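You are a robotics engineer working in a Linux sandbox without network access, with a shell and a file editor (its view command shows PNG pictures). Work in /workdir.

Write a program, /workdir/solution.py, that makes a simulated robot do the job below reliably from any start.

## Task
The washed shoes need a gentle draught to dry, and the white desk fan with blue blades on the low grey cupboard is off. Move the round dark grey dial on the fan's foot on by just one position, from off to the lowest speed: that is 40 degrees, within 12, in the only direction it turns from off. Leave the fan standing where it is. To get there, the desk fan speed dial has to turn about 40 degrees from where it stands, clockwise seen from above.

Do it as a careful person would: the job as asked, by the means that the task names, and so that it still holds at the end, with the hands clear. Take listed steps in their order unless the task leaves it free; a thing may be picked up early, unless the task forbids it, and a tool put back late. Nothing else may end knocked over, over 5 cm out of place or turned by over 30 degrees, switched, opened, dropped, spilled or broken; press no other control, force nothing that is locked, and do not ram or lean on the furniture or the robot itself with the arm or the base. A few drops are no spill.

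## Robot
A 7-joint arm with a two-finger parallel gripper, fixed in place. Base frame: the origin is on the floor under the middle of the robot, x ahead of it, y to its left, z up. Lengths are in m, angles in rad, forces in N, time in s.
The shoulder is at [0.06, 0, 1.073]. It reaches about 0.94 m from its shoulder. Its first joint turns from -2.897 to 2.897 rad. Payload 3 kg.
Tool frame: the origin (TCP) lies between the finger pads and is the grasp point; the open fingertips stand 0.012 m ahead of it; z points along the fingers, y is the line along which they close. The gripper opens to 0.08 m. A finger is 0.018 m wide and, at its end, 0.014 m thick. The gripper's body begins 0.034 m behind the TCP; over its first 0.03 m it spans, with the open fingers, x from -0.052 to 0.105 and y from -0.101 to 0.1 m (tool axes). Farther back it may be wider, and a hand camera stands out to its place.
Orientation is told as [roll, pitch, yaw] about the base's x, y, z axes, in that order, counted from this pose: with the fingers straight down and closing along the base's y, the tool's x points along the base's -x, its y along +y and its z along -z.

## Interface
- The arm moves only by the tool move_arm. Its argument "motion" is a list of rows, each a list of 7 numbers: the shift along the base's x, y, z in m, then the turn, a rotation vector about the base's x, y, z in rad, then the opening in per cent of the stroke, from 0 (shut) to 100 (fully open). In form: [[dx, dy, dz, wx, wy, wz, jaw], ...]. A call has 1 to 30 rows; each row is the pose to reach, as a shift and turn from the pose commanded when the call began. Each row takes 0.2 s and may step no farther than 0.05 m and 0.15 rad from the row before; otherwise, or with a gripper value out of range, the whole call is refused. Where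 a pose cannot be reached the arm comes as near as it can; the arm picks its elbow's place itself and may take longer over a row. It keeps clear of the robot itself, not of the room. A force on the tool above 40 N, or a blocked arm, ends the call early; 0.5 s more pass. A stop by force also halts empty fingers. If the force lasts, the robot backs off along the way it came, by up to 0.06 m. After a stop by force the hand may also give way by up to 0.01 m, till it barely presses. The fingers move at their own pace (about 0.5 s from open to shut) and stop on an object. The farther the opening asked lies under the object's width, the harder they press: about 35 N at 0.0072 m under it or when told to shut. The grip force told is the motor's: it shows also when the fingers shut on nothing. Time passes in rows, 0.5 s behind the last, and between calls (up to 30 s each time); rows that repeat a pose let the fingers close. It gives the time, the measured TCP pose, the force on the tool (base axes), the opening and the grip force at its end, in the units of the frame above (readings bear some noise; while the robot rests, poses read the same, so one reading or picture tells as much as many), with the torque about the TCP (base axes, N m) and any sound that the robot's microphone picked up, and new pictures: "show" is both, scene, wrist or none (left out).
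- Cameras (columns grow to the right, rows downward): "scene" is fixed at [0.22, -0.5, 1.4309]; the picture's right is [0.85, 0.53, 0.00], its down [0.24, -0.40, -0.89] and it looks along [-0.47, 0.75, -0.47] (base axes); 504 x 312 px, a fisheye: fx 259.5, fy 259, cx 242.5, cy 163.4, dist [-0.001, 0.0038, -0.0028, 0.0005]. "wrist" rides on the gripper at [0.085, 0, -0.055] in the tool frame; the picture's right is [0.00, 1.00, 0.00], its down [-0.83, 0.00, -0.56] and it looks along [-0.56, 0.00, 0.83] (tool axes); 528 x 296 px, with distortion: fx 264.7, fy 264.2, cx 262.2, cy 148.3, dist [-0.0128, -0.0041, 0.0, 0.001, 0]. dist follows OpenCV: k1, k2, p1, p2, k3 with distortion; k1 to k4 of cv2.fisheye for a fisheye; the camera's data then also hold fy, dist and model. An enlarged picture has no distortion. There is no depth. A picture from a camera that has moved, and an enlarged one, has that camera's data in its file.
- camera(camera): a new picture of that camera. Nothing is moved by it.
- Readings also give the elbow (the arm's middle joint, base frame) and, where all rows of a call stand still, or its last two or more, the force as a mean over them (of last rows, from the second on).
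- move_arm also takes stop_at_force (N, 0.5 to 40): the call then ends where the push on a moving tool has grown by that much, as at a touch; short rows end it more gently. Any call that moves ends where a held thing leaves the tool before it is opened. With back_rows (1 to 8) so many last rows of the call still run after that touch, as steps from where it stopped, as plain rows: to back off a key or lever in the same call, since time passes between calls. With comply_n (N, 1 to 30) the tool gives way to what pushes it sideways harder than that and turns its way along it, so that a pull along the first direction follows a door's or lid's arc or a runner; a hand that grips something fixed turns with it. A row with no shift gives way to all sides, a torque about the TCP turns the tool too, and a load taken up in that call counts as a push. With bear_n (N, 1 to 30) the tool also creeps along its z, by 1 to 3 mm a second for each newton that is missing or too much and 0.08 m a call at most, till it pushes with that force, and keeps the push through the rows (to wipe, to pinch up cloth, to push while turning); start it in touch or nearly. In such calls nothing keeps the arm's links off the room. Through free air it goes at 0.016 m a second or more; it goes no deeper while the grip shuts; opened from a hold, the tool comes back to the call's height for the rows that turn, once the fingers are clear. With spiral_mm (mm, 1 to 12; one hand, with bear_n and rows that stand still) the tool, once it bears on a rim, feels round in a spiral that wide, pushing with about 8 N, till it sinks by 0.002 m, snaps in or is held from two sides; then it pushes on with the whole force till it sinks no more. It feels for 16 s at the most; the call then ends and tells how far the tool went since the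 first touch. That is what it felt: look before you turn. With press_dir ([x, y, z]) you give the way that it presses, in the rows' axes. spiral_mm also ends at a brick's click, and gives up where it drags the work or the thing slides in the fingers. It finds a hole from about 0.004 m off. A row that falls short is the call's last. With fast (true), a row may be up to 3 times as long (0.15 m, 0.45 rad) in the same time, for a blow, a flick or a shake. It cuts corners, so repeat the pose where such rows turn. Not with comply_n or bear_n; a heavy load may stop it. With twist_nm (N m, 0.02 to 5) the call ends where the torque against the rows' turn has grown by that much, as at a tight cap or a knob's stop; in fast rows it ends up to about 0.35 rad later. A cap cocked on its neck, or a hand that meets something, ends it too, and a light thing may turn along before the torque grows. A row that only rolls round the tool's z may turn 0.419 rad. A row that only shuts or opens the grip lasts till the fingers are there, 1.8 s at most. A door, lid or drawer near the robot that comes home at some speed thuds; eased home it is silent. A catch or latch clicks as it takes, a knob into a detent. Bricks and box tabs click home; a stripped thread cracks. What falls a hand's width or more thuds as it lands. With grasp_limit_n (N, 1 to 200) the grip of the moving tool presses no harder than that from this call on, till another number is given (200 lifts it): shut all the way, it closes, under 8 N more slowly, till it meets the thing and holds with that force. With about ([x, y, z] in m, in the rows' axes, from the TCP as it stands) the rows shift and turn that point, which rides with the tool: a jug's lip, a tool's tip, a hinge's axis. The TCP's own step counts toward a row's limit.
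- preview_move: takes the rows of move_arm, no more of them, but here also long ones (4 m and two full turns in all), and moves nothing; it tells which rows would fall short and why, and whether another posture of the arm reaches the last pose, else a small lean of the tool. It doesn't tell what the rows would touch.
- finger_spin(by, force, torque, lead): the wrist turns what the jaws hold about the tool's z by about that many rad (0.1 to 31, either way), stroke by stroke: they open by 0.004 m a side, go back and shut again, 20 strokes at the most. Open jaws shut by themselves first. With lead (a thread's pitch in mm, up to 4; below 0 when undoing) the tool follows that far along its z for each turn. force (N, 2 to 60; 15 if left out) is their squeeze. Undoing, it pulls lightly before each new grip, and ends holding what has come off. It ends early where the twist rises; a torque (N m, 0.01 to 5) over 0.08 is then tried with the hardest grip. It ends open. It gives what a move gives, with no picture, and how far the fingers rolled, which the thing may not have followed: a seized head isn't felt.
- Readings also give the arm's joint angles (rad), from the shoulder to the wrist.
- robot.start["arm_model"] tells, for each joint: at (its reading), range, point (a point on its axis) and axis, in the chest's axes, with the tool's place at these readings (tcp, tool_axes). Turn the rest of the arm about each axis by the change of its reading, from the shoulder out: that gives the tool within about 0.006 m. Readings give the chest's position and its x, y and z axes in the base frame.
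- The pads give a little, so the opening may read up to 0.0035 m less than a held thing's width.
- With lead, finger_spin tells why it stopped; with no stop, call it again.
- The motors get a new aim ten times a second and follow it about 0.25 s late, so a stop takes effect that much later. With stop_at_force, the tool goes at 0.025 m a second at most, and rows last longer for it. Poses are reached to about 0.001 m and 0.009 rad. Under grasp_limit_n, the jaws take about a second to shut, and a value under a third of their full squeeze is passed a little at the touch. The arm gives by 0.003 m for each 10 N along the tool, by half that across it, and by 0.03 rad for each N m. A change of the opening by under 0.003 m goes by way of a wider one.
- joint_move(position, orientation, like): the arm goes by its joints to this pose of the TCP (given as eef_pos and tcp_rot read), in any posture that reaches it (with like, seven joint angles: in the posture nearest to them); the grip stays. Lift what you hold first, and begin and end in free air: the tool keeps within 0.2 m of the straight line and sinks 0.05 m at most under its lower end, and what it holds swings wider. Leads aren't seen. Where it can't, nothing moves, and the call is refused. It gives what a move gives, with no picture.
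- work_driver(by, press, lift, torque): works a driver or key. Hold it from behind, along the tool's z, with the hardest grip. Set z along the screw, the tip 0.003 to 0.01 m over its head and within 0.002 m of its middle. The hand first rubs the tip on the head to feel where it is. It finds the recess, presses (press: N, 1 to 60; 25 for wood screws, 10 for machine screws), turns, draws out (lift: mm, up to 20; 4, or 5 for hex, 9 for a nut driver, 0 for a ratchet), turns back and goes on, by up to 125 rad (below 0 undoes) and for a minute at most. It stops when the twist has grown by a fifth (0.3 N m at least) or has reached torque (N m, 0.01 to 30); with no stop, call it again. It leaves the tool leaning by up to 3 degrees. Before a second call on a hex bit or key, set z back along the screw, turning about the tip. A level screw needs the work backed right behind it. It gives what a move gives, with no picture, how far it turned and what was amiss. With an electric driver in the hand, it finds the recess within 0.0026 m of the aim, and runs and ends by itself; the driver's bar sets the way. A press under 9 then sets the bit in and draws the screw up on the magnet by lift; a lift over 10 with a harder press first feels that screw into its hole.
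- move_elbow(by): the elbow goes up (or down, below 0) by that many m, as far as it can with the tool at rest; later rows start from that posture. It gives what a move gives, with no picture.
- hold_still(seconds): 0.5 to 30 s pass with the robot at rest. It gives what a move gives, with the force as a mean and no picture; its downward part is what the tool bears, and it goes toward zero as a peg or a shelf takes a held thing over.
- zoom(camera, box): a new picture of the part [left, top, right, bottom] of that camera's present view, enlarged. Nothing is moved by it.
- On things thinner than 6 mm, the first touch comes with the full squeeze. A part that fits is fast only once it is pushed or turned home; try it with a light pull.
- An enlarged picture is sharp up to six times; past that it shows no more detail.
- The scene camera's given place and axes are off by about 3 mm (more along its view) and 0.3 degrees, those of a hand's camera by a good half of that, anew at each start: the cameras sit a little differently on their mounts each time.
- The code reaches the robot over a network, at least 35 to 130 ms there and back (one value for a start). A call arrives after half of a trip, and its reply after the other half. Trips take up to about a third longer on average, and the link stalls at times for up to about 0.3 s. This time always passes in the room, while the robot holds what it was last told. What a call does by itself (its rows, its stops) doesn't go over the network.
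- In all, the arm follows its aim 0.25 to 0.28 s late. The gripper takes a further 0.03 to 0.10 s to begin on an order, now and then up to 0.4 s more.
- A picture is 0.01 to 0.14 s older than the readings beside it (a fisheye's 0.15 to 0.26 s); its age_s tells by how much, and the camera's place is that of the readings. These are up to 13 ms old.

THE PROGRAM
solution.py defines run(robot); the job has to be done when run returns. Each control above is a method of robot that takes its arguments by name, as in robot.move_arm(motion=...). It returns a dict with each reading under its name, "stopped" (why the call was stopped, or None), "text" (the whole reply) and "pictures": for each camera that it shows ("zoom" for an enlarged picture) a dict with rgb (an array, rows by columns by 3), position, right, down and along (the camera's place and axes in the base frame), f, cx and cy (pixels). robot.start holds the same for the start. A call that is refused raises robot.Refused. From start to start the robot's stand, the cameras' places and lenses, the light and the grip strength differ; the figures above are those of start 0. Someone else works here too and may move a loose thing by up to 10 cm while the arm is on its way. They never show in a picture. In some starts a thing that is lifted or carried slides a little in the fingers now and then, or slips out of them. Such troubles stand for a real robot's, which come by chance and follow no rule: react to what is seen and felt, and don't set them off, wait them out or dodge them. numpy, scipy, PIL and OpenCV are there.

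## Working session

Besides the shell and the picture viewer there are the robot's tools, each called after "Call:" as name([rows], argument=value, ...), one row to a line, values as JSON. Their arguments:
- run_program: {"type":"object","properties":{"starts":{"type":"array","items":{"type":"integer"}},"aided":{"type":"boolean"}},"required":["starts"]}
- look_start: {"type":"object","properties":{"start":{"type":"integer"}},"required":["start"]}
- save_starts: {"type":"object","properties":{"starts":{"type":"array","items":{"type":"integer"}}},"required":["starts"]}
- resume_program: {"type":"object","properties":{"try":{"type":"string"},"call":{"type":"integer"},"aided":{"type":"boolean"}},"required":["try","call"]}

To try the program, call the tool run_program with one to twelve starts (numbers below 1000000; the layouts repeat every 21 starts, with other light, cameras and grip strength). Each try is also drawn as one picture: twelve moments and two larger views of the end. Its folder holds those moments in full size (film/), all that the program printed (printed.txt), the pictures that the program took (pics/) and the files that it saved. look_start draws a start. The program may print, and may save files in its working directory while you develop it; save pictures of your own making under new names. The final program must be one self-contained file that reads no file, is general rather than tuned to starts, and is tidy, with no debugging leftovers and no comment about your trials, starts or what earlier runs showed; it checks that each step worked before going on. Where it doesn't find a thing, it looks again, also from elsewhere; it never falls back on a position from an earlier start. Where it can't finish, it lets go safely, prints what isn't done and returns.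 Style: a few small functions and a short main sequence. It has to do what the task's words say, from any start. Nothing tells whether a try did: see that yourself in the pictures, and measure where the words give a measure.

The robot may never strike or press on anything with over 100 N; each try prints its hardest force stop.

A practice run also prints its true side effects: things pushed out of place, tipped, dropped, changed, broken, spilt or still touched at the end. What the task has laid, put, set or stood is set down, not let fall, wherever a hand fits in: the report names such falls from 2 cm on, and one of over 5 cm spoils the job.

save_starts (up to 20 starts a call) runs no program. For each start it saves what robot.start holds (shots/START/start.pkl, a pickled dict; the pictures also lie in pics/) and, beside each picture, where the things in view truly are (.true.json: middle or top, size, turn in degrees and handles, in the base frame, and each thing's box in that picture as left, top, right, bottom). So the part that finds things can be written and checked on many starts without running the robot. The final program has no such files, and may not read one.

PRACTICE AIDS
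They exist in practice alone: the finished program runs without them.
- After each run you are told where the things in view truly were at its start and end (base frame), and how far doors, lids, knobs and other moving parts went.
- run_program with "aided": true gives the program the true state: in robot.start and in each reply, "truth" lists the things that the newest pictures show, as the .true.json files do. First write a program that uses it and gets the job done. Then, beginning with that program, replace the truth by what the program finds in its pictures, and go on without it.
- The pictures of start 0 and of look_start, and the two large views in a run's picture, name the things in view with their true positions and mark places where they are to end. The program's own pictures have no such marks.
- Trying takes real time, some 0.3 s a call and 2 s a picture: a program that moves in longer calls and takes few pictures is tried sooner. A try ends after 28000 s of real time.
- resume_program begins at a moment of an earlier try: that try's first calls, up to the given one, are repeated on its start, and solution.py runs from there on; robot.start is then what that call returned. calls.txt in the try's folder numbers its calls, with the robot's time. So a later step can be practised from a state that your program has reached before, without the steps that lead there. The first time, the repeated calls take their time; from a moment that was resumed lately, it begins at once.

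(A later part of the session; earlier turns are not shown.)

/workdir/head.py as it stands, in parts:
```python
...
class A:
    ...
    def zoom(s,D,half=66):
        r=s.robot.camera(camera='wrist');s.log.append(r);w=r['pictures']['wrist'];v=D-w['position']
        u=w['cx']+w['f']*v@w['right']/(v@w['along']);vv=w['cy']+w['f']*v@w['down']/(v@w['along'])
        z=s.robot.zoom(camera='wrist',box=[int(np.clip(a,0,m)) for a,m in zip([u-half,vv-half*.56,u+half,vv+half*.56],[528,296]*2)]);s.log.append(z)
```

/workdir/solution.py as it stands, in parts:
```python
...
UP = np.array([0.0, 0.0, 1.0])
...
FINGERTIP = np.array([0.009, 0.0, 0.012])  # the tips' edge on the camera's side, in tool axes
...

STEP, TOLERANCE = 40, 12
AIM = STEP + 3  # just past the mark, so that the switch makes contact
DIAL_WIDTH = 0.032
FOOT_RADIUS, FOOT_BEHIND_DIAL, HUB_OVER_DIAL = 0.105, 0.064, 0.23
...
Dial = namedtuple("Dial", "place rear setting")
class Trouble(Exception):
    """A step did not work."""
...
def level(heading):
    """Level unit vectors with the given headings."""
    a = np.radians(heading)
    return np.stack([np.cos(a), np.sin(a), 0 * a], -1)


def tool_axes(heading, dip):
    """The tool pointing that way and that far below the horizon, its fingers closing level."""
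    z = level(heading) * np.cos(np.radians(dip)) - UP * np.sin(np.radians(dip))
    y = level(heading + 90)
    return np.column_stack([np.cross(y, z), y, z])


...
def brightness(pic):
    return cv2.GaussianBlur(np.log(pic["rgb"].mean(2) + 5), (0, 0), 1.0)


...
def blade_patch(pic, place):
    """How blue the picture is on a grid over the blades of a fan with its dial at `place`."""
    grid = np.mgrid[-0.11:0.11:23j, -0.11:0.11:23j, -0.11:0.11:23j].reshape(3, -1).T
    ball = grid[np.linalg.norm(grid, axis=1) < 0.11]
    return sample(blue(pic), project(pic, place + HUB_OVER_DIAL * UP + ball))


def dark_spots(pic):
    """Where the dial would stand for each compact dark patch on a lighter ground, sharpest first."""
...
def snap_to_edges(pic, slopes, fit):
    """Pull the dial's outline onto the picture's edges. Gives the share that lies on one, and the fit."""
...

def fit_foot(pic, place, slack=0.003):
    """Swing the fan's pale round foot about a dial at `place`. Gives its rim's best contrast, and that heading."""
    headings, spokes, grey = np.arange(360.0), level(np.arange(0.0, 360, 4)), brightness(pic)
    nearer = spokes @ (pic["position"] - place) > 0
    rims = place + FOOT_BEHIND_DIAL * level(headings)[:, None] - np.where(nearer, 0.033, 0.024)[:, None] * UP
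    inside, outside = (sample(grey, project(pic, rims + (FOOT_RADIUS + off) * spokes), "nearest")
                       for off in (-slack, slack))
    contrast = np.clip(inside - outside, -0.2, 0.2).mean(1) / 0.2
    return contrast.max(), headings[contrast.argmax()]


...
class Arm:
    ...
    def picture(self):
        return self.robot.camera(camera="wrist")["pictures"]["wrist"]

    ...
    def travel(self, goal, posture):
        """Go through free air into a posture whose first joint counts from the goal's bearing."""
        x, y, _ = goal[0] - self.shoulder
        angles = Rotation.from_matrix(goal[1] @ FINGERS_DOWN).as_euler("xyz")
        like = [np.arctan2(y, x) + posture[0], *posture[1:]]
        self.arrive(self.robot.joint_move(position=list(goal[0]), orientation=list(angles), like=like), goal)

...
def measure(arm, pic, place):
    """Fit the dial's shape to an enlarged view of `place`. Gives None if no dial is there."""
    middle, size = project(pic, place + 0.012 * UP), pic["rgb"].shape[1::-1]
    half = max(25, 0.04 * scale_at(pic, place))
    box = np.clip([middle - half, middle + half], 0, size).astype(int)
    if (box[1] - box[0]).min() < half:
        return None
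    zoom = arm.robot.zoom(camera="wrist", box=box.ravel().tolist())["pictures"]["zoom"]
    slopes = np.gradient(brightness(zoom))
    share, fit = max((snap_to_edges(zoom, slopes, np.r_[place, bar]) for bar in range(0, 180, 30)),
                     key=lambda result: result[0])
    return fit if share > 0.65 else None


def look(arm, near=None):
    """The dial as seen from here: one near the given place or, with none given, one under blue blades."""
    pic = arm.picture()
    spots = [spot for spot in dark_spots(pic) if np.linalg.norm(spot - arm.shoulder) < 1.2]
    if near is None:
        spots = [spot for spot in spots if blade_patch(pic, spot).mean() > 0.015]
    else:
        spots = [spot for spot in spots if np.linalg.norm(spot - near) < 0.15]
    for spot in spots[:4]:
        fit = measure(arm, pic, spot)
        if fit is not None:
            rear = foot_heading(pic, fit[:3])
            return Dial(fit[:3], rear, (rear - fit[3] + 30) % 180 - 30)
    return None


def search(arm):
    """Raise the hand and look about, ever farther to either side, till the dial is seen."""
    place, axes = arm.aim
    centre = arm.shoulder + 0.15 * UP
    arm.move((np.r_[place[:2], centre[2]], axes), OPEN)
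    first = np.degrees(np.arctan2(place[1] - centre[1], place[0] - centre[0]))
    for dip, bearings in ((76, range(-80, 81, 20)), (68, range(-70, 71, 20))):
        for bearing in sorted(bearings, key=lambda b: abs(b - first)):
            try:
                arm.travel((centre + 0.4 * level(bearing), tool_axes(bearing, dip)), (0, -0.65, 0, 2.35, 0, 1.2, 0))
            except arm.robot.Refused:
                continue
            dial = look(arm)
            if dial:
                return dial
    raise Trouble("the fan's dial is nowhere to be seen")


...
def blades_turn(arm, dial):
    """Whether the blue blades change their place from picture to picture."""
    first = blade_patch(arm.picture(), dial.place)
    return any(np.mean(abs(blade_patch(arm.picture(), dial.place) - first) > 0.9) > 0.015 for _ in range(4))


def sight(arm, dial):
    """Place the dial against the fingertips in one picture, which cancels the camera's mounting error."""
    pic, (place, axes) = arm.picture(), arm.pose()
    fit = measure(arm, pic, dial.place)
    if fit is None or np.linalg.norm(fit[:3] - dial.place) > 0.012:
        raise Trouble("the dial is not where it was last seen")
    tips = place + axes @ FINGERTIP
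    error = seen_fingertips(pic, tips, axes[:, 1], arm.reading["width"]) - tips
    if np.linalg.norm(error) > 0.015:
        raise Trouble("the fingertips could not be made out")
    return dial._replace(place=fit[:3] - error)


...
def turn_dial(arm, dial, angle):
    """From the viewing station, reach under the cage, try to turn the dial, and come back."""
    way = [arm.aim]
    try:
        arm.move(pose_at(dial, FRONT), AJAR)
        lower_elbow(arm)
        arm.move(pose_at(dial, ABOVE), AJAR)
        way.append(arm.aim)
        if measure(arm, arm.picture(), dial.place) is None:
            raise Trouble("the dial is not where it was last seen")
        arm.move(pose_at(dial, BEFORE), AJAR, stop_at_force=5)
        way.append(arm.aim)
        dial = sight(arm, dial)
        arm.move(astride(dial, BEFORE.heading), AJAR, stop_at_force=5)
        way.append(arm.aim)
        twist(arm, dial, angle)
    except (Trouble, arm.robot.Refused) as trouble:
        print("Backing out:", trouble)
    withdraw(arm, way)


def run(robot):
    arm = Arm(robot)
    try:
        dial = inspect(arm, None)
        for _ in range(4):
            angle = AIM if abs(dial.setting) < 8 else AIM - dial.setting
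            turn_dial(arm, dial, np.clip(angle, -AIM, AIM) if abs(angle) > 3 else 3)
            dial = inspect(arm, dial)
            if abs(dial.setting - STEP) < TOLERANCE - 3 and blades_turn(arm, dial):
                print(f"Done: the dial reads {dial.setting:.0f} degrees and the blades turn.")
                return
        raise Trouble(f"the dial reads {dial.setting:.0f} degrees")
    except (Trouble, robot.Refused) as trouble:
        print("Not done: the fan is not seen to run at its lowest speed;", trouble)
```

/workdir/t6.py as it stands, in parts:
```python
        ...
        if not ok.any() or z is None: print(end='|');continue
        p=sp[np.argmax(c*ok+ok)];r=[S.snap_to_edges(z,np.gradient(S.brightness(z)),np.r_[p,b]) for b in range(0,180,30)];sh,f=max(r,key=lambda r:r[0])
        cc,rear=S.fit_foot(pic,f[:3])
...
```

View /workdir/v.png

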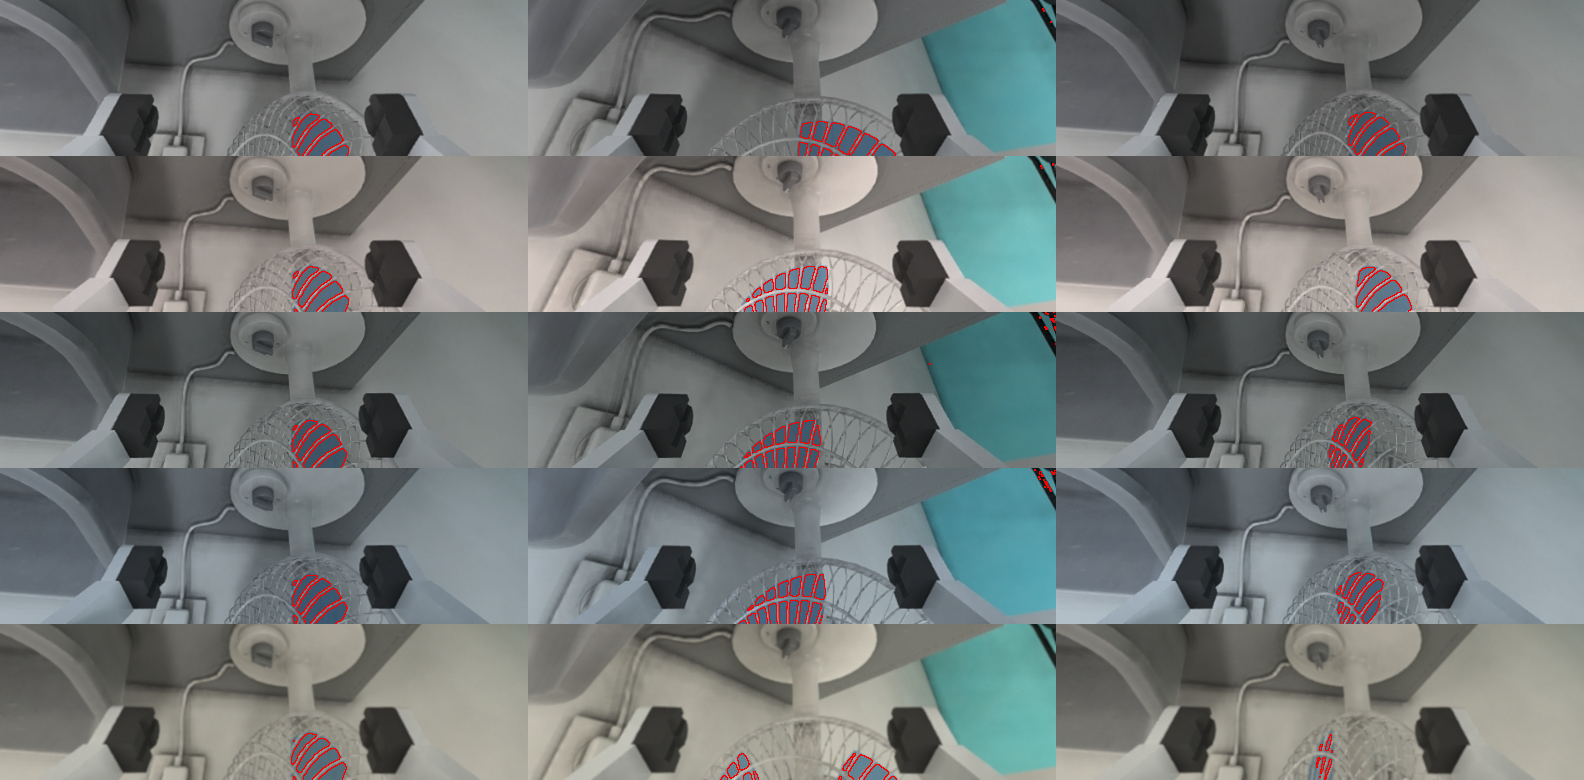

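```bash
cd /workdir && python3 - <<'E'
s=open('solution.py').read()
def rep(a,b):
    global s
    assert s.count(a)==1,a
    s=s.replace(a,b)
rep('''STEP, TOLERANCE = 40, 12
AIM = STEP + 3  # just past the mark, so that the switch makes contact
''','''STEP = 40
AIM = STEP + 4  # just past the mark, so that the switch makes contact
''')
rep('''def tool_axes(heading, dip):''','''def heading_of(vector):
    return np.degrees(np.arctan2(vector[1], vector[0]))


def tool_axes(heading, dip):''')
rep('''    return contrast.max(), headings[contrast.argmax()]
''','''    return contrast.max(), heading_of(behind[contrast > contrast.max() - 0.1].sum(0))
''')
rep('''    headings, spokes, grey = np.arange(360.0), level(np.arange(0.0, 360, 4)), brightness(pic)
''','''    behind, spokes, grey = level(np.arange(0, 360, 0.5)), level(np.arange(0.0, 360, 4)), brightness(pic)
''')
rep("FOOT_BEHIND_DIAL * level(headings)[:, None]","FOOT_BEHIND_DIAL * behind[:, None]")
rep('''    """How blue the picture is on a grid over the blades of a fan with its dial at `place`."""''','''    """Which points of a grid over the blades look blue, for a fan with its dial at `place`."""''')
rep("place + HUB_OVER_DIAL * UP + ball))\n","place + HUB_OVER_DIAL * UP + ball)) > 0.5\n")
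rep('''        x, y, _ = goal[0] - self.shoulder
''','')
rep("like = [np.arctan2(y, x) + posture[0], *posture[1:]]","like = [np.radians(heading_of(goal[0] - self.shoulder)) + posture[0], *posture[1:]]")
rep("first = np.degrees(np.arctan2(place[1] - centre[1], place[0] - centre[0]))","first = heading_of(place - centre)")
a=s.index("def look(");b=s.index("def search(")
s=s[:a]+'''def look(arm, near=None):
    """A dark dial on a pale round foot: one near the given place or, with none given, one under blue blades."""
    pic = arm.picture()
    centre, radius = (arm.shoulder, 1.2) if near is None else (near, 0.15)
    for spot in dark_spots(pic):
        if np.linalg.norm(spot - centre) > radius or fit_foot(pic, spot, slack=0.012)[0] < 0.65:
            continue
        if near is None and blade_patch(pic, spot).mean() < 0.003:
            continue
        fit = measure(arm, pic, spot)
        if fit is not None:
            contrast, rear = fit_foot(pic, fit[:3])
            if contrast > 0.65:
                return Dial(fit[:3], rear, (rear - fit[3] + 30) % 180 - 30)
    return None


'''+s[b:]
rep('''    return any(np.mean(abs(blade_patch(arm.picture(), dial.place) - first) > 0.9) > 0.015 for _ in range(4))
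''','''    later = (blade_patch(arm.picture(), dial.place) for _ in range(6))
    return any((first ^ patch).sum() > max(20, 0.4 * (first | patch).sum()) for patch in later)


def confirm(arm, pic, dial):
    """The dial's place in this picture, provided that the fan has not been moved."""
    fit = measure(arm, pic, dial.place)
    if fit is None or np.linalg.norm(fit[:3] - dial.place) > 0.012:
        raise Trouble("the dial is not where it was last seen")
    return fit[:3]
''')
rep('''    fit = measure(arm, pic, dial.place)
    if fit is None or np.linalg.norm(fit[:3] - dial.place) > 0.012:
        raise Trouble("the dial is not where it was last seen")
    tips = place + axes @ FINGERTIP
''','''    seen, tips = confirm(arm, pic, dial), place + axes @ FINGERTIP
''')
rep("return dial._replace(place=fit[:3] - error)","return dial._replace(place=seen - error)")
rep('''        if measure(arm, arm.picture(), dial.place) is None:
            raise Trouble("the dial is not where it was last seen")
''','''        confirm(arm, arm.picture(), dial)
''')
rep('''            angle = AIM if abs(dial.setting) < 8 else AIM - dial.setting
            turn_dial(arm, dial, np.clip(angle, -AIM, AIM) if abs(angle) > 3 else 3)
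''','''            turn_dial(arm, dial, np.clip(AIM - dial.setting, -AIM, AIM))
''')
rep("abs(dial.setting - STEP) < TOLERANCE - 3","abs(dial.setting - AIM) < 5")
open('solution.py','w').write(s)
E
sed -i 's/r{rear}/r{rear:.1f}/' t6.py; python3 t6.py
```

```text
0: n28 T[0.95] F0.46 b0.078 s0.78 c0.94 r110.3 d-1.1| n69 T[0.72] F0.50 b0.001 s0.81 c0.65 r109.8 d-0.1| n15 T[0.94] F0.94 b0.019 s0.89 c0.94 r110.2 d0.6| n12 T[0.93] F0.94 b0.025 s0.94 c0.94 r110.2 d-0.4|
1: n75 T[0.44] F0.50 b0.000 s0.85 c0.48 r111.0 d2.0| n25 T[0.93] F0.35 b0.106 s0.82 c0.87 r110.0 d0.9| n13 T[0.94] F0.91 b0.023 s0.90 c0.94 r109.5 d-0.2| n17 T[0.94] F0.95 b0.028 s0.91 c0.94 r102.2 d-0.8|
2: n85 T[] F0.51| n49 T[0.95] F0.46 b0.067 s0.78 c0.94 r110.5 d0.2| n15 T[0.94] F0.83 b0.025 s0.89 c0.94 r110.2 d0.7| n15 T[0.94] F0.56 b0.026 s0.95 c0.94 r110.2 d0.5|
3: n32 T[] F0.45| n26 T[0.94] F0.45 b0.066 s0.77 c0.92 r108.8 d-12.7| n14 T[0.94] F0.35 b0.022 s0.88 c0.94 r110.0 d0.6| n14 T[0.94] F0.26 b0.020 s0.96 c0.94 r110.2 d0.1|
4: n25 T[] F0.45| n19 T[0.93] F0.44 b0.027 s0.72 c0.89 r110.3 d-8.6| n13 T[0.94] F0.45 b0.021 s0.89 c0.94 r110.2 d1.1| n19 T[0.94] F0.37 b0.030 s0.69 c0.94 r102.5 d11.9|
5: n84 T[] F0.52| n35 T[0.94] F0.42 b0.009 s0.79 c0.94 r110.5 d0.1| n16 T[0.94] F0.34 b0.024 s0.90 c0.94 r110.2 d0.4| n12 T[0.95] F0.48 b0.020 s0.95 c0.94 r110.2 d-0.2|
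8: n73 T[0.55] F0.51 b0.000 s0.79 c0.56 r108.5 d-1.6| n31 T[0.95] F0.46 b0.094 s0.72 c0.91 r110.2 d-2.2| n15 T[0.95] F0.39 b0.027 s0.89 c0.94 r110.2 d0.5| n14 T[0.95] F0.81 b0.025 s0.96 c0.95 r110.5 d0.2|
10: n18 T[0.92] F0.47 b0.088 s0.74 c0.89 r109.2 d-3.3| n57 T[0.91] F0.47 b0.095 s0.87 c0.75 r109.2 d0.4| n13 T[0.94] F0.31 b0.021 s0.90 c0.94 r110.0 d0.3| n12 T[0.94] F0.43 b0.026 s0.96 c0.94 r106.5 d0.4|
12: n82 T[] F0.51| n42 T[0.94] F0.38 b0.006 s0.78 c0.92 r110.0 d-1.0| n16 T[0.94] F0.32 b0.020 s0.89 c0.94 r110.5 d0.9| n14 T[0.91] F0.31 b0.004 s0.92 c0.94 r110.8 d0.4|
17: n23 T[] F0.49| n27 T[0.92] F0.48 b0.063 s0.74 c0.91 r110.0 d-10.2| n15 T[0.95] F0.61 b0.023 s0.90 c0.94 r110.2 d0.5| n13 T[0.94] F0.39 b0.023 s0.96 c0.94 r110.2 d-0.2|
```

```bash
cd /workdir && python3 - <<'E'
s=open('solution.py').read()
def rep(a,b):
    global s
    assert s.count(a)==1,a
    s=s.replace(a,b)
rep('''    zoom = arm.robot.zoom(camera="wrist", box=box.ravel().tolist())["pictures"]["zoom"]
    slopes = np.gradient(brightness(zoom))
    share, fit = max((snap_to_edges(zoom, slopes, np.r_[place, bar]) for bar in range(0, 180, 30)),
                     key=lambda result: result[0])
    return fit if share > 0.65 else None
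''','''    share, fit = fit_dial(arm.robot.zoom(camera="wrist", box=box.ravel().tolist())["pictures"]["zoom"], place)
    return fit if share > 0.6 else None
''')
rep('''def fit_foot(''','''def fit_dial(pic, place):
    """The best of several fits begun near `place`, with the bar's heading tried coarsely and then finely."""
    slopes, fit = np.gradient(brightness(pic)), np.r_[place, 0]
    for turns in (range(0, 180, 30), range(-20, 21, 10)):
        share, fit = max((snap_to_edges(pic, slopes, fit + (0, 0, 0, turn)) for turn in turns), key=lambda r: r[0])
    return share, fit


def fit_foot(''')
rep("dial.place) > 0.012","dial.place) > 0.015")
open('solution.py','w').write(s)
t=open('t6.py').read()
t=t.replace("r=[S.snap_to_edges(z,np.gradient(S.brightness(z)),np.r_[p,b]) for b in range(0,180,30)];sh,f=max(r,key=lambda r:r[0])","sh,f=S.fit_dial(z,p)")
open('t6.py','w').write(t)
E
time python3 t6.py
```

```text
0: n28 T[0.95] F0.46 b0.078 s0.71 c0.94 r110.5 d-7.3| n69 T[0.72] F0.50 b0.001 s0.79 c0.65 r109.8 d-0.1| n15 T[0.94] F0.94 b0.019 s0.89 c0.94 r110.2 d0.7| n12 T[0.93] F0.94 b0.025 s0.97 c0.94 r110.2 d-0.4|
1: n75 T[0.44] F0.50 b0.000 s0.87 c0.48 r111.0 d2.0| n25 T[0.93] F0.35 b0.106 s0.82 c0.87 r110.0 d0.9| n13 T[0.94] F0.91 b0.023 s0.90 c0.94 r109.5 d-0.1| n17 T[0.94] F0.95 b0.028 s0.97 c0.94 r102.2 d-0.8|
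2: n85 T[] F0.51| n49 T[0.95] F0.46 b0.067 s0.74 c0.94 r110.8 d-6.6| n15 T[0.94] F0.83 b0.025 s0.89 c0.94 r110.2 d0.7| n15 T[0.94] F0.56 b0.026 s0.97 c0.94 r110.2 d0.5|
3: n32 T[] F0.45| n26 T[0.94] F0.45 b0.066 s0.75 c0.92 r109.0 d-10.3| n14 T[0.94] F0.35 b0.022 s0.89 c0.94 r110.0 d0.6| n14 T[0.94] F0.26 b0.020 s0.97 c0.94 r110.2 d0.2|
4: n25 T[] F0.45| n19 T[0.93] F0.44 b0.027 s0.69 c0.89 r110.3 d-9.0| n13 T[0.94] F0.45 b0.021 s0.89 c0.94 r110.2 d1.1| n19 T[0.94] F0.37 b0.030 s0.82 c0.94 r102.8 d0.7|
5: n84 T[] F0.52| n35 T[0.94] F0.42 b0.009 s0.79 c0.94 r110.5 d0.3| n16 T[0.94] F0.34 b0.024 s0.91 c0.94 r110.2 d0.4| n12 T[0.95] F0.48 b0.020 s0.96 c0.94 r110.2 d-0.1|
8: n73 T[0.55] F0.51 b0.000 s0.79 c0.56 r108.5 d-1.6| n31 T[0.95] F0.46 b0.094 s0.65 c0.91 r110.3 d-8.0| n15 T[0.95] F0.39 b0.027 s0.90 c0.94 r110.2 d0.5| n14 T[0.95] F0.81 b0.025 s0.96 c0.95 r110.5 d0.1|
10: n18 T[0.92] F0.47 b0.088 s0.69 c0.89 r110.0 d-11.0| n57 T[0.91] F0.47 b0.095 s0.78 c0.81 r109.3 d-2.4| n13 T[0.94] F0.31 b0.021 s0.90 c0.94 r110.0 d0.5| n12 T[0.94] F0.43 b0.026 s0.97 c0.94 r106.5 d0.5|
12: n82 T[] F0.51| n42 T[0.94] F0.38 b0.006 s0.76 c0.92 r110.0 d-0.5| n16 T[0.94] F0.32 b0.020 s0.89 c0.94 r110.5 d0.9| n14 T[0.91] F0.31 b0.004 s0.96 c0.94 r110.8 d0.4|
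17: n23 T[] F0.49| n27 T[0.92] F0.48 b0.063 s0.71 c0.91 r110.0 d-10.2| n15 T[0.95] F0.61 b0.023 s0.91 c0.94 r110.2 d0.5| n13 T[0.94] F0.39 b0.023 s0.97 c0.94 r110.2 d-0.2|
real	0m23.047s
user	0m22.877s
sys	0m0.725s
```

Call:
run_program(starts=[100,101,102])

```text
start 100: the program ran to its end; ended at 39 s after 31 calls; force stops 0; side effects: none; picture: runs/009_start100/film.png
truly, at the start (base frame, m): desk fan speed dial middle [0.693, 0.368, 0.847], turned to 0.0 degrees (shut 0.0, open 120.0); desk fan vanes middle [0.683, 0.395, 1.065], turned to -0.0 degrees (shut 0.0, open 180.0)
truly, at the end (base frame, m): desk fan speed dial middle [0.693, 0.368, 0.847], turned to 43.6 degrees (shut 0.0, open 120.0); desk fan vanes middle [0.683, 0.395, 1.065], turned to 20362.1 degrees (shut 0.0, open 180.0); desk fan middle [0.669, 0.434, 0.999], turned 20.0 degrees; desk fan plug middle [0.9, 0.426, 0.97], turned -45.0 degrees; washing up bowl middle [0.932, 0.126, 0.875], turned -45.0 degrees; left supply cupboard door middle [0.522, 0.237, 0.64], turned to 0.0 degrees (shut 0.0, open 108.0); desk fan cord middle [0.864, 0.412, 0.843]
truly, parts that move: desk fan speed dial turns from 0 (shut) to 120 (open) degrees: 0 at the start, 0 to 43.7 on the way, 43.6 at the end; desk fan vanes turns from 0 (shut) to 180 (open) degrees: -0 at the start, -0 to 20362.1 on the way, 20362.1 at the end; left supply cupboard door turns from 0 (shut) to 108 (open) degrees: 0 at the start, 0 to 0 on the way, 0 at the end
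Done: the dial reads 44 degrees and the blades turn.

start 101: the program ran to its end; ended at 43 s after 35 calls; force stops 0; side effects: none; picture: runs/009_start101/film.png
truly, at the start (base frame, m): desk fan speed dial middle [0.693, 0.369, 0.847], turned to 0.0 degrees (shut 0.0, open 120.0)
truly, at the end (base frame, m): desk fan speed dial middle [0.693, 0.369, 0.847], turned to 43.7 degrees (shut 0.0, open 120.0); desk fan vanes middle [0.683, 0.395, 1.065], turned to 19325.3 degrees (shut 0.0, open 180.0); desk fan middle [0.669, 0.434, 0.999], turned 20.0 degrees; desk fan plug middle [0.9, 0.426, 0.97], turned -45.0 degrees; washing up bowl middle [0.932, 0.126, 0.875], turned -45.0 degrees; left supply cupboard door middle [0.522, 0.237, 0.64], turned to 0.0 degrees (shut 0.0, open 108.0); desk fan cord middle [0.864, 0.412, 0.843]
truly, parts that move: desk fan speed dial turns from 0 (shut) to 120 (open) degrees: 0 at the start, 0 to 43.7 on the way, 43.7 at the end; desk fan vanes turns from 0 (shut) to 180 (open) degrees: -0 at the start, -0 to 19325.3 on the way, 19325.3 at the end; left supply cupboard door turns from 0 (shut) to 108 (open) degrees: 0 at the start, 0 to 0 on the way, 0 at the end
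Done: the dial reads 43 degrees and the blades turn.

start 102: the program ran to its end; ended at 39 s after 30 calls; force stops 0; side effects: none; picture: runs/009_start102/film.png
truly, at the start (base frame, m): desk fan speed dial middle [0.693, 0.369, 0.847], turned to 0.0 degrees (shut 0.0, open 120.0); desk fan vanes middle [0.683, 0.395, 1.065], turned to -0.0 degrees (shut 0.0, open 180.0)
truly, at the end (base frame, m): desk fan speed dial middle [0.693, 0.369, 0.847], turned to 43.7 degrees (shut 0.0, open 120.0); desk fan vanes middle [0.683, 0.395, 1.065], turned to 19350.6 degrees (shut 0.0, open 180.0); desk fan middle [0.669, 0.434, 0.999], turned 20.0 degrees; desk fan plug middle [0.9, 0.426, 0.97], turned -45.0 degrees; washing up bowl middle [0.932, 0.126, 0.875], turned -45.0 degrees; desk fan cord middle [0.864, 0.412, 0.843]; left supply cupboard door middle [0.522, 0.237, 0.64], turned to 0.0 degrees (shut 0.0, open 108.0)
truly, parts that move: desk fan speed dial turns from 0 (shut) to 120 (open) degrees: 0 at the start, 0 to 43.7 on the way, 43.7 at the end; desk fan vanes turns from 0 (shut) to 180 (open) degrees: -0 at the start, -0 to 19350.6 on the way, 19350.6 at the end; left supply cupboard door turns from 0 (shut) to 108 (open) degrees: 0 at the start, 0 to 0 on the way, 0 at the end
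Done: the dial reads 44 degrees and the blades turn.
```

View /workdir/runs/009_start101/film.png

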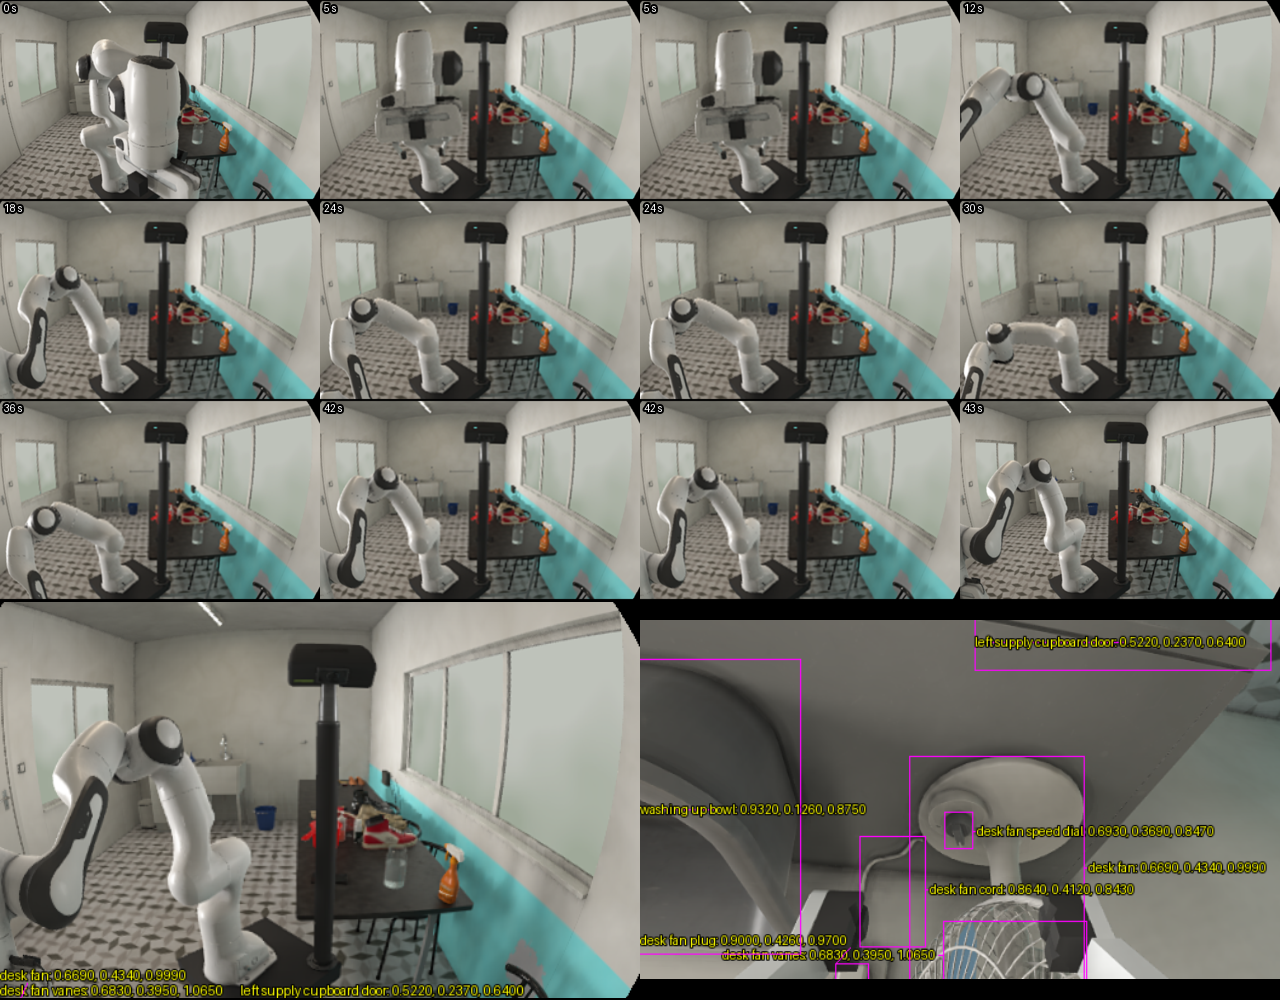

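```bash
cd /workdir && cp solution.py sol_v2.py && cut -c1-260 runs/009_start101/calls.txt; ls runs/009_start101 runs/009_start101/pics
```

```text
1 1.1 s move_arm
2 3.6 s joint_move
3 3.6 s camera
4 5.5 s joint_move
5 5.5 s camera
6 5.8 s zoom
7 7.9 s joint_move
8 8.0 s camera
9 8.1 s zoom
10 10.3 s joint_move
11 10.3 s camera
12 10.4 s zoom
13 12.5 s move_arm
14 13.9 s move_elbow
15 15.0 s move_elbow
16 16.1 s move_elbow
17 17.6 s move_arm
18 17.6 s camera
19 17.7 s zoom
20 23.9 s move_arm
21 23.9 s camera
22 24.0 s zoom
23 27.3 s move_arm
24 30.0 s move_arm
25 32.2 s move_arm
26 36.0 s move_arm
27 37.1 s move_arm
28 38.2 s move_arm
29 39.6 s move_arm
30 41.6 s move_arm
31 42.9 s move_arm
32 43.0 s camera
33 43.0 s zoom
34 43.3 s camera
35 43.4 s camera
runs/009_start101:
calls.txt
film
film.png
pics
printed.txt
solution.py

runs/009_start101/pics:
000_scene.json
000_scene.png
000_wrist.json
000_wrist.png
003_wrist.json
003_wrist.png
006_wrist.json
006_wrist.png
007_zoom.json
007_zoom.png
009_wrist.json
009_wrist.png
010_zoom.json
010_zoom.png
012_wrist.json
012_wrist.png
013_zoom.json
013_zoom.png
021_wrist.json
021_wrist.png
022_zoom.json
022_zoom.png
025_wrist.json
025_wrist.png
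026_zoom.json
026_zoom.png
039_wrist.json
039_wrist.png
040_zoom.json
040_zoom.png
041_wrist.json
041_wrist.png
042_wrist.json
042_wrist.png
```

Call:
run_program(starts=[103,104,105,106,107,108,109,110,111])

```text
start 103: the program ran to its end; ended at 42 s after 32 calls; force stops 0; side effects: none; picture: runs/010_start103/film.png
truly, at the start (base frame, m): desk fan speed dial middle [0.693, 0.369, 0.847], turned to 0.0 degrees (shut 0.0, open 120.0)
truly, at the end (base frame, m): desk fan speed dial middle [0.692, 0.368, 0.847], turned to 44.0 degrees (shut 0.0, open 120.0); desk fan vanes middle [0.683, 0.395, 1.065], turned to 20994.2 degrees (shut 0.0, open 180.0); desk fan middle [0.669, 0.434, 0.999], turned 20.0 degrees; desk fan plug middle [0.9, 0.426, 0.97], turned -45.0 degrees; washing up bowl middle [0.932, 0.126, 0.875], turned -45.0 degrees; left supply cupboard door middle [0.522, 0.237, 0.64], turned to 0.0 degrees (shut 0.0, open 108.0); desk fan cord middle [0.864, 0.412, 0.843]
truly, parts that move: desk fan speed dial turns from 0 (shut) to 120 (open) degrees: 0 at the start, 0 to 44.1 on the way, 44 at the end; desk fan vanes turns from 0 (shut) to 180 (open) degrees: -0 at the start, -0 to 20994.2 on the way, 20994.2 at the end; left supply cupboard door turns from 0 (shut) to 108 (open) degrees: 0 at the start, 0 to 0 on the way, 0 at the end
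Done: the dial reads 44 degrees and the blades turn.

start 104: the program ran to its end; ended at 41 s after 30 calls; force stops 0; side effects: none; picture: runs/010_start104/film.png
truly, at the start (base frame, m): desk fan speed dial middle [0.693, 0.368, 0.847], turned to 0.0 degrees (shut 0.0, open 120.0); desk fan vanes middle [0.683, 0.395, 1.065], turned to -0.0 degrees (shut 0.0, open 180.0)
truly, at the end (base frame, m): desk fan speed dial middle [0.692, 0.368, 0.847], turned to 44.3 degrees (shut 0.0, open 120.0); desk fan vanes middle [0.683, 0.395, 1.065], turned to 21702.2 degrees (shut 0.0, open 180.0); desk fan middle [0.669, 0.434, 0.999], turned 20.0 degrees; desk fan plug middle [0.9, 0.426, 0.97], turned -45.0 degrees; left supply cupboard door middle [0.522, 0.237, 0.64], turned to 0.0 degrees (shut 0.0, open 108.0); washing up bowl middle [0.932, 0.126, 0.875], turned -45.0 degrees; desk fan cord middle [0.864, 0.412, 0.843]
truly, parts that move: desk fan speed dial turns from 0 (shut) to 120 (open) degrees: 0 at the start, 0 to 44.3 on the way, 44.3 at the end; desk fan vanes turns from 0 (shut) to 180 (open) degrees: -0 at the start, -0 to 21702.2 on the way, 21702.2 at the end; left supply cupboard door turns from 0 (shut) to 108 (open) degrees: 0 at the start, 0 to 0 on the way, 0 at the end
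Done: the dial reads 43 degrees and the blades turn.

start 105: the program ran to its end; ended at 44 s after 34 calls; force stops 0; side effects: none; picture: runs/010_start105/film.png
truly, at the start (base frame, m): desk fan speed dial middle [0.693, 0.439, 0.847], turned to 0.0 degrees (shut 0.0, open 120.0)
truly, at the end (base frame, m): desk fan speed dial middle [0.693, 0.439, 0.847], turned to 44.6 degrees (shut 0.0, open 120.0); desk fan vanes middle [0.683, 0.466, 1.065], turned to 20210.4 degrees (shut 0.0, open 180.0); desk fan middle [0.669, 0.505, 0.999], turned 20.0 degrees; desk fan plug middle [0.9, 0.497, 0.97], turned -45.0 degrees; washing up bowl middle [0.932, 0.196, 0.875], turned -45.0 degrees; left supply cupboard door middle [0.522, 0.307, 0.64], turned to 0.0 degrees (shut 0.0, open 108.0); desk fan cord middle [0.864, 0.483, 0.843]
truly, parts that move: desk fan speed dial turns from 0 (shut) to 120 (open) degrees: 0 at the start, 0 to 44.6 on the way, 44.6 at the end; desk fan vanes turns from 0 (shut) to 180 (open) degrees: -0 at the start, -0 to 20210.4 on the way, 20210.4 at the end; left supply cupboard door turns from 0 (shut) to 108 (open) degrees: 0 at the start, 0 to 0 on the way, 0 at the end; right supply cupboard door turns from 0 (shut) to 108 (open) degrees: 0 at the start, 0 to 0 on the way, 0 at the end
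Done: the dial reads 44 degrees and the blades turn.

start 106: the program ran to its end; ended at 39 s after 30 calls; force stops 0; side effects: none; picture: runs/010_start106/film.png
truly, at the start (base frame, m): desk fan speed dial middle [0.657, 0.333, 0.847], turned to 0.0 degrees (shut 0.0, open 120.0); desk fan vanes middle [0.648, 0.36, 1.065], turned to -0.0 degrees (shut 0.0, open 180.0); desk fan middle [0.633, 0.399, 0.999], turned 20.0 degrees
truly, at the end (base frame, m): desk fan speed dial middle [0.657, 0.333, 0.847], turned to 44.0 degrees (shut 0.0, open 120.0); desk fan vanes middle [0.647, 0.36, 1.065], turned to 19755.2 degrees (shut 0.0, open 180.0); desk fan middle [0.633, 0.399, 0.999], turned 20.0 degrees; desk fan plug middle [0.865, 0.391, 0.97], turned -45.0 degrees; washing up bowl middle [0.897, 0.09, 0.875], turned -45.0 degrees; left supply cupboard door middle [0.487, 0.201, 0.64], turned to 0.0 degrees (shut 0.0, open 108.0); desk fan cord middle [0.828, 0.377, 0.843]
truly, parts that move: desk fan speed dial turns from 0 (shut) to 120 (open) degrees: 0 at the start, 0 to 44 on the way, 44 at the end; desk fan vanes turns from 0 (shut) to 180 (open) degrees: -0 at the start, -0 to 19755.2 on the way, 19755.2 at the end; left supply cupboard door turns from 0 (shut) to 108 (open) degrees: 0 at the start, 0 to 0 on the way, 0 at the end
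Done: the dial reads 44 degrees and the blades turn.

start 107: the program ran to its end; ended at 38 s after 30 calls; force stops 0; side effects: none; picture: runs/010_start107/film.png
truly, at the start (base frame, m): desk fan speed dial middle [0.693, 0.369, 0.847], turned to 0.0 degrees (shut 0.0, open 120.0); desk fan vanes middle [0.683, 0.395, 1.065], turned to -0.0 degrees (shut 0.0, open 180.0)
truly, at the end (base frame, m): desk fan speed dial middle [0.692, 0.368, 0.847], turned to 43.2 degrees (shut 0.0, open 120.0); desk fan vanes middle [0.682, 0.395, 1.065], turned to 19300.0 degrees (shut 0.0, open 180.0); desk fan middle [0.668, 0.434, 0.999], turned 20.0 degrees; desk fan plug middle [0.9, 0.426, 0.97], turned -45.0 degrees; washing up bowl middle [0.932, 0.126, 0.875], turned -45.0 degrees; left supply cupboard door middle [0.522, 0.237, 0.64], turned to 0.0 degrees (shut 0.0, open 108.0); desk fan cord middle [0.863, 0.412, 0.843]
truly, parts that move: desk fan speed dial turns from 0 (shut) to 120 (open) degrees: 0 at the start, 0 to 43.2 on the way, 43.2 at the end; desk fan vanes turns from 0 (shut) to 180 (open) degrees: -0 at the start, -0 to 19300 on the way, 19300 at the end; left supply cupboard door turns from 0 (shut) to 108 (open) degrees: 0 at the start, 0 to 0 on the way, 0 at the end
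Done: the dial reads 43 degrees and the blades turn.

start 108: the program ran to its end; ended at 38 s after 30 calls; force stops 0; side effects: none; picture: runs/010_start108/film.png
truly, at the start (base frame, m): desk fan speed dial middle [0.693, 0.439, 0.847], turned to 0.0 degrees (shut 0.0, open 120.0); desk fan vanes middle [0.683, 0.466, 1.065], turned to -0.0 degrees (shut 0.0, open 180.0)
truly, at the end (base frame, m): desk fan speed dial middle [0.692, 0.439, 0.847], turned to 43.6 degrees (shut 0.0, open 120.0); desk fan vanes middle [0.683, 0.466, 1.065], turned to 20033.4 degrees (shut 0.0, open 180.0); desk fan middle [0.668, 0.505, 0.999], turned 20.0 degrees; desk fan plug middle [0.9, 0.497, 0.97], turned -45.0 degrees; washing up bowl middle [0.932, 0.196, 0.875], turned -45.0 degrees; desk fan cord middle [0.863, 0.483, 0.843]; left supply cupboard door middle [0.522, 0.307, 0.64], turned to 0.0 degrees (shut 0.0, open 108.0)
truly, parts that move: desk fan speed dial turns from 0 (shut) to 120 (open) degrees: 0 at the start, 0 to 43.6 on the way, 43.6 at the end; desk fan vanes turns from 0 (shut) to 180 (open) degrees: -0 at the start, -0 to 20033.4 on the way, 20033.4 at the end; left supply cupboard door turns from 0 (shut) to 108 (open) degrees: 0 at the start, 0 to 0 on the way, 0 at the end
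Done: the dial reads 43 degrees and the blades turn.

start 109: the program ran to its end; ended at 41 s after 30 calls; force stops 0; side effects: none; picture: runs/010_start109/film.png
truly, at the start (base frame, m): desk fan speed dial middle [0.657, 0.333, 0.847], turned to 0.0 degrees (shut 0.0, open 120.0); desk fan vanes middle [0.648, 0.36, 1.065], turned to -0.0 degrees (shut 0.0, open 180.0); desk fan middle [0.633, 0.399, 0.999], turned 20.0 degrees
truly, at the end (base frame, m): desk fan speed dial middle [0.657, 0.333, 0.847], turned to 42.5 degrees (shut 0.0, open 120.0); desk fan vanes middle [0.647, 0.36, 1.065], turned to 21272.4 degrees (shut 0.0, open 180.0); desk fan middle [0.633, 0.399, 0.999], turned 20.0 degrees; desk fan plug middle [0.865, 0.391, 0.97], turned -45.0 degrees; washing up bowl middle [0.897, 0.091, 0.875], turned -45.0 degrees; left supply cupboard door middle [0.487, 0.201, 0.64], turned to 0.0 degrees (shut 0.0, open 108.0); desk fan cord middle [0.828, 0.377, 0.843]
truly, parts that move: desk fan speed dial turns from 0 (shut) to 120 (open) degrees: 0 at the start, 0 to 42.5 on the way, 42.5 at the end; desk fan vanes turns from 0 (shut) to 180 (open) degrees: -0 at the start, -0 to 21272.4 on the way, 21272.4 at the end; left supply cupboard door turns from 0 (shut) to 108 (open) degrees: 0 at the start, 0 to 0 on the way, 0 at the end
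Done: the dial reads 42 degrees and the blades turn.

start 110: the program ran to its end; ended at 41 s after 30 calls; force stops 0; side effects: none; picture: runs/010_start110/film.png
truly, at the start (base frame, m): desk fan speed dial middle [0.693, 0.369, 0.847], turned to 0.0 degrees (shut 0.0, open 120.0); desk fan vanes middle [0.683, 0.395, 1.065], turned to -0.0 degrees (shut 0.0, open 180.0); desk fan middle [0.669, 0.434, 0.999], turned 20.0 degrees
truly, at the end (base frame, m): desk fan speed dial middle [0.693, 0.368, 0.847], turned to 43.9 degrees (shut 0.0, open 120.0); desk fan vanes middle [0.683, 0.395, 1.065], turned to 20994.2 degrees (shut 0.0, open 180.0); desk fan middle [0.669, 0.434, 0.999], turned 20.0 degrees; desk fan plug middle [0.9, 0.426, 0.97], turned -45.0 degrees; washing up bowl middle [0.932, 0.126, 0.875], turned -45.0 degrees; left supply cupboard door middle [0.522, 0.237, 0.64], turned to 0.0 degrees (shut 0.0, open 108.0); desk fan cord middle [0.864, 0.412, 0.843]
truly, parts that move: desk fan speed dial turns from 0 (shut) to 120 (open) degrees: 0 at the start, 0 to 43.9 on the way, 43.9 at the end; desk fan vanes turns from 0 (shut) to 180 (open) degrees: -0 at the start, -0 to 20994.2 on the way, 20994.2 at the end; left supply cupboard door turns from 0 (shut) to 108 (open) degrees: 0 at the start, 0 to 0 on the way, 0 at the end
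Done: the dial reads 44 degrees and the blades turn.

start 111: the program ran to its end; ended at 38 s after 29 calls; force stops 0; side effects: none; picture: runs/010_start111/film.png
truly, at the start (base frame, m): desk fan speed dial middle [0.693, 0.439, 0.847], turned to 0.0 degrees (shut 0.0, open 120.0)
truly, at the end (base frame, m): desk fan speed dial middle [0.692, 0.439, 0.847], turned to 43.4 degrees (shut 0.0, open 120.0); desk fan vanes middle [0.683, 0.466, 1.065], turned to 20842.5 degrees (shut 0.0, open 180.0); desk fan middle [0.668, 0.505, 0.999], turned 20.0 degrees; desk fan plug middle [0.9, 0.497, 0.97], turned -45.0 degrees; washing up bowl middle [0.932, 0.197, 0.875], turned -45.0 degrees; left supply cupboard door middle [0.522, 0.308, 0.64], turned to 0.0 degrees (shut 0.0, open 108.0); desk fan cord middle [0.864, 0.483, 0.843]
truly, parts that move: desk fan speed dial turns from 0 (shut) to 120 (open) degrees: 0 at the start, 0 to 43.5 on the way, 43.4 at the end; desk fan vanes turns from 0 (shut) to 180 (open) degrees: -0 at the start, -0 to 20842.5 on the way, 20842.5 at the end; left supply cupboard door turns from 0 (shut) to 108 (open) degrees: 0 at the start, 0 to 0 on the way, 0 at the end
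Done: the dial reads 43 degrees and the blades turn.
```

```bash
cd /workdir && cp solution.py sol_v2.py && cat > spy.txt <<'E'

# ---- practice harness
STD=('time','eef_pos','tcp_rot','contact_force','moment','width','gripper_force','joint angles','elbow','chest position','chest axes',"joints allow a turn about the tool's z of")
class Spy:
    def __init__(s,r): s.r=r;s.start=r.start;s.Refused=r.Refused;s.n=0;s.log=[]
    def __getattr__(s,k):
        def f(**a):
            s.n+=1
            try: x=getattr(s.r,k)(**a)
            except s.Refused as e: print(s.n,k,'REFUSED',str(e)[:150]);raise
            if k not in('camera','zoom'):
                ex=[l[:140] for l in x['text'].split('\n') if l.split(':')[0] not in STD and l.strip()]
                s.log.append((s.n,k,x['eef_pos'],x['tcp_rot'],x['joint angles'],x['contact_force'],x['moment'],x['width'],x['gripper_force'],ex))
                if ex and k!='move_elbow' and any(w in ' '.join(ex) for w in('lean','stop','block','short','thud')): print(s.n,k,ex)
            return x
        return f
_run=run
def run(robot):
    import pickle
    g=globals();key=np.array(robot.start['eef_pos']);mode=min(MODES,key=lambda m:np.linalg.norm(key-m[0]))[1];print('mode',mode)
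    def wrap(name,when,fn):
        o=g[name];c=[0]
        def w(*a):
            c[0]+=1
            return fn(o,*a) if c[0] in when else o(*a)
        g[name]=w
    def fail(o,*a): raise Trouble('injected')
    if mode=='above':wrap('confirm',[1],fail)
    if mode=='before':wrap('confirm',[2],fail)
    if mode=='short':wrap('twist',[1],lambda o,a,d,t:o(a,d,22))
    if mode=='just':wrap('twist',[1],lambda o,a,d,t:o(a,d,39.3))
    if mode=='over':wrap('twist',[1],lambda o,a,d,t:o(a,d,53))
    if mode=='low':wrap('sight',[1],lambda o,a,d:(lambda r:r._replace(place=r.place-.009*UP))(o(a,d)))
    if mode=='side':wrap('sight',[1],lambda o,a,d:(lambda r:r._replace(place=r.place+.004*level(160)))(o(a,d)))
    if mode=='lost':
        o=g['look'];c=[0]
        def lk(a,near=None):
            if near is not None:
                c[0]+=1
                if c[0] in(1,2,4,5):return None
            return o(a,near)
        g['look']=lk
    if mode=='none':g['look']=lambda *a:None
    if mode=='off':wrap('search',[1],lambda o,a:(lambda r:r._replace(place=r.place+.1*level(150)))(o(a)))
    if mode=='off2':wrap('search',[1],lambda o,a:(lambda r:r._replace(place=r.place+.08*level(45)))(o(a)))
    if mode=='off3':wrap('search',[1],lambda o,a:(lambda r:r._replace(place=r.place+.08*level(-45)))(o(a)))
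    s=Spy(robot)
    try:_run(s)
    finally:pickle.dump(s.log,open('log.pkl','wb'))
E
cat > mk.py <<'E'
import sys,pickle
src=sys.argv[1];modes=[]
for a in sys.argv[2:]:
    s,m=a.split('=');modes.append((list(pickle.load(open(f'shots/{s}/start.pkl','rb'))['eef_pos']),m))
open('solution.py','w').write(open(src).read()+f'\nMODES={modes}\n'+open('spy.txt').read())
print(modes)
E
python3 mk.py sol_v2.py 1=above 4=before 7=short 0=just 10=over 2=low 3=side 13=lost 5=none 16=off 19=off2 6=off3
```

```text
[([0.514, -0.0663, 1.1579], 'above'), ([0.1866, 0.4574, 1.1481], 'before'), ([0.4398, 0.0664, 1.1607], 'short'), ([0.4721, 0.2469, 1.1486], 'just'), ([0.4134, 0.254, 1.1176], 'over'), ([0.4656, -0.1232, 1.1631], 'low'), ([0.1823, 0.4713, 1.1851], 'side'), ([0.328, 0.2407, 1.1318], 'lost'), ([0.4314, -0.0854, 1.1607], 'none'), ([0.3223, 0.4577, 1.0974], 'off'), ([0.4046, 0.0575, 1.1824], 'off2'), ([0.3999, 0.0932, 1.1692], 'off3')]
```

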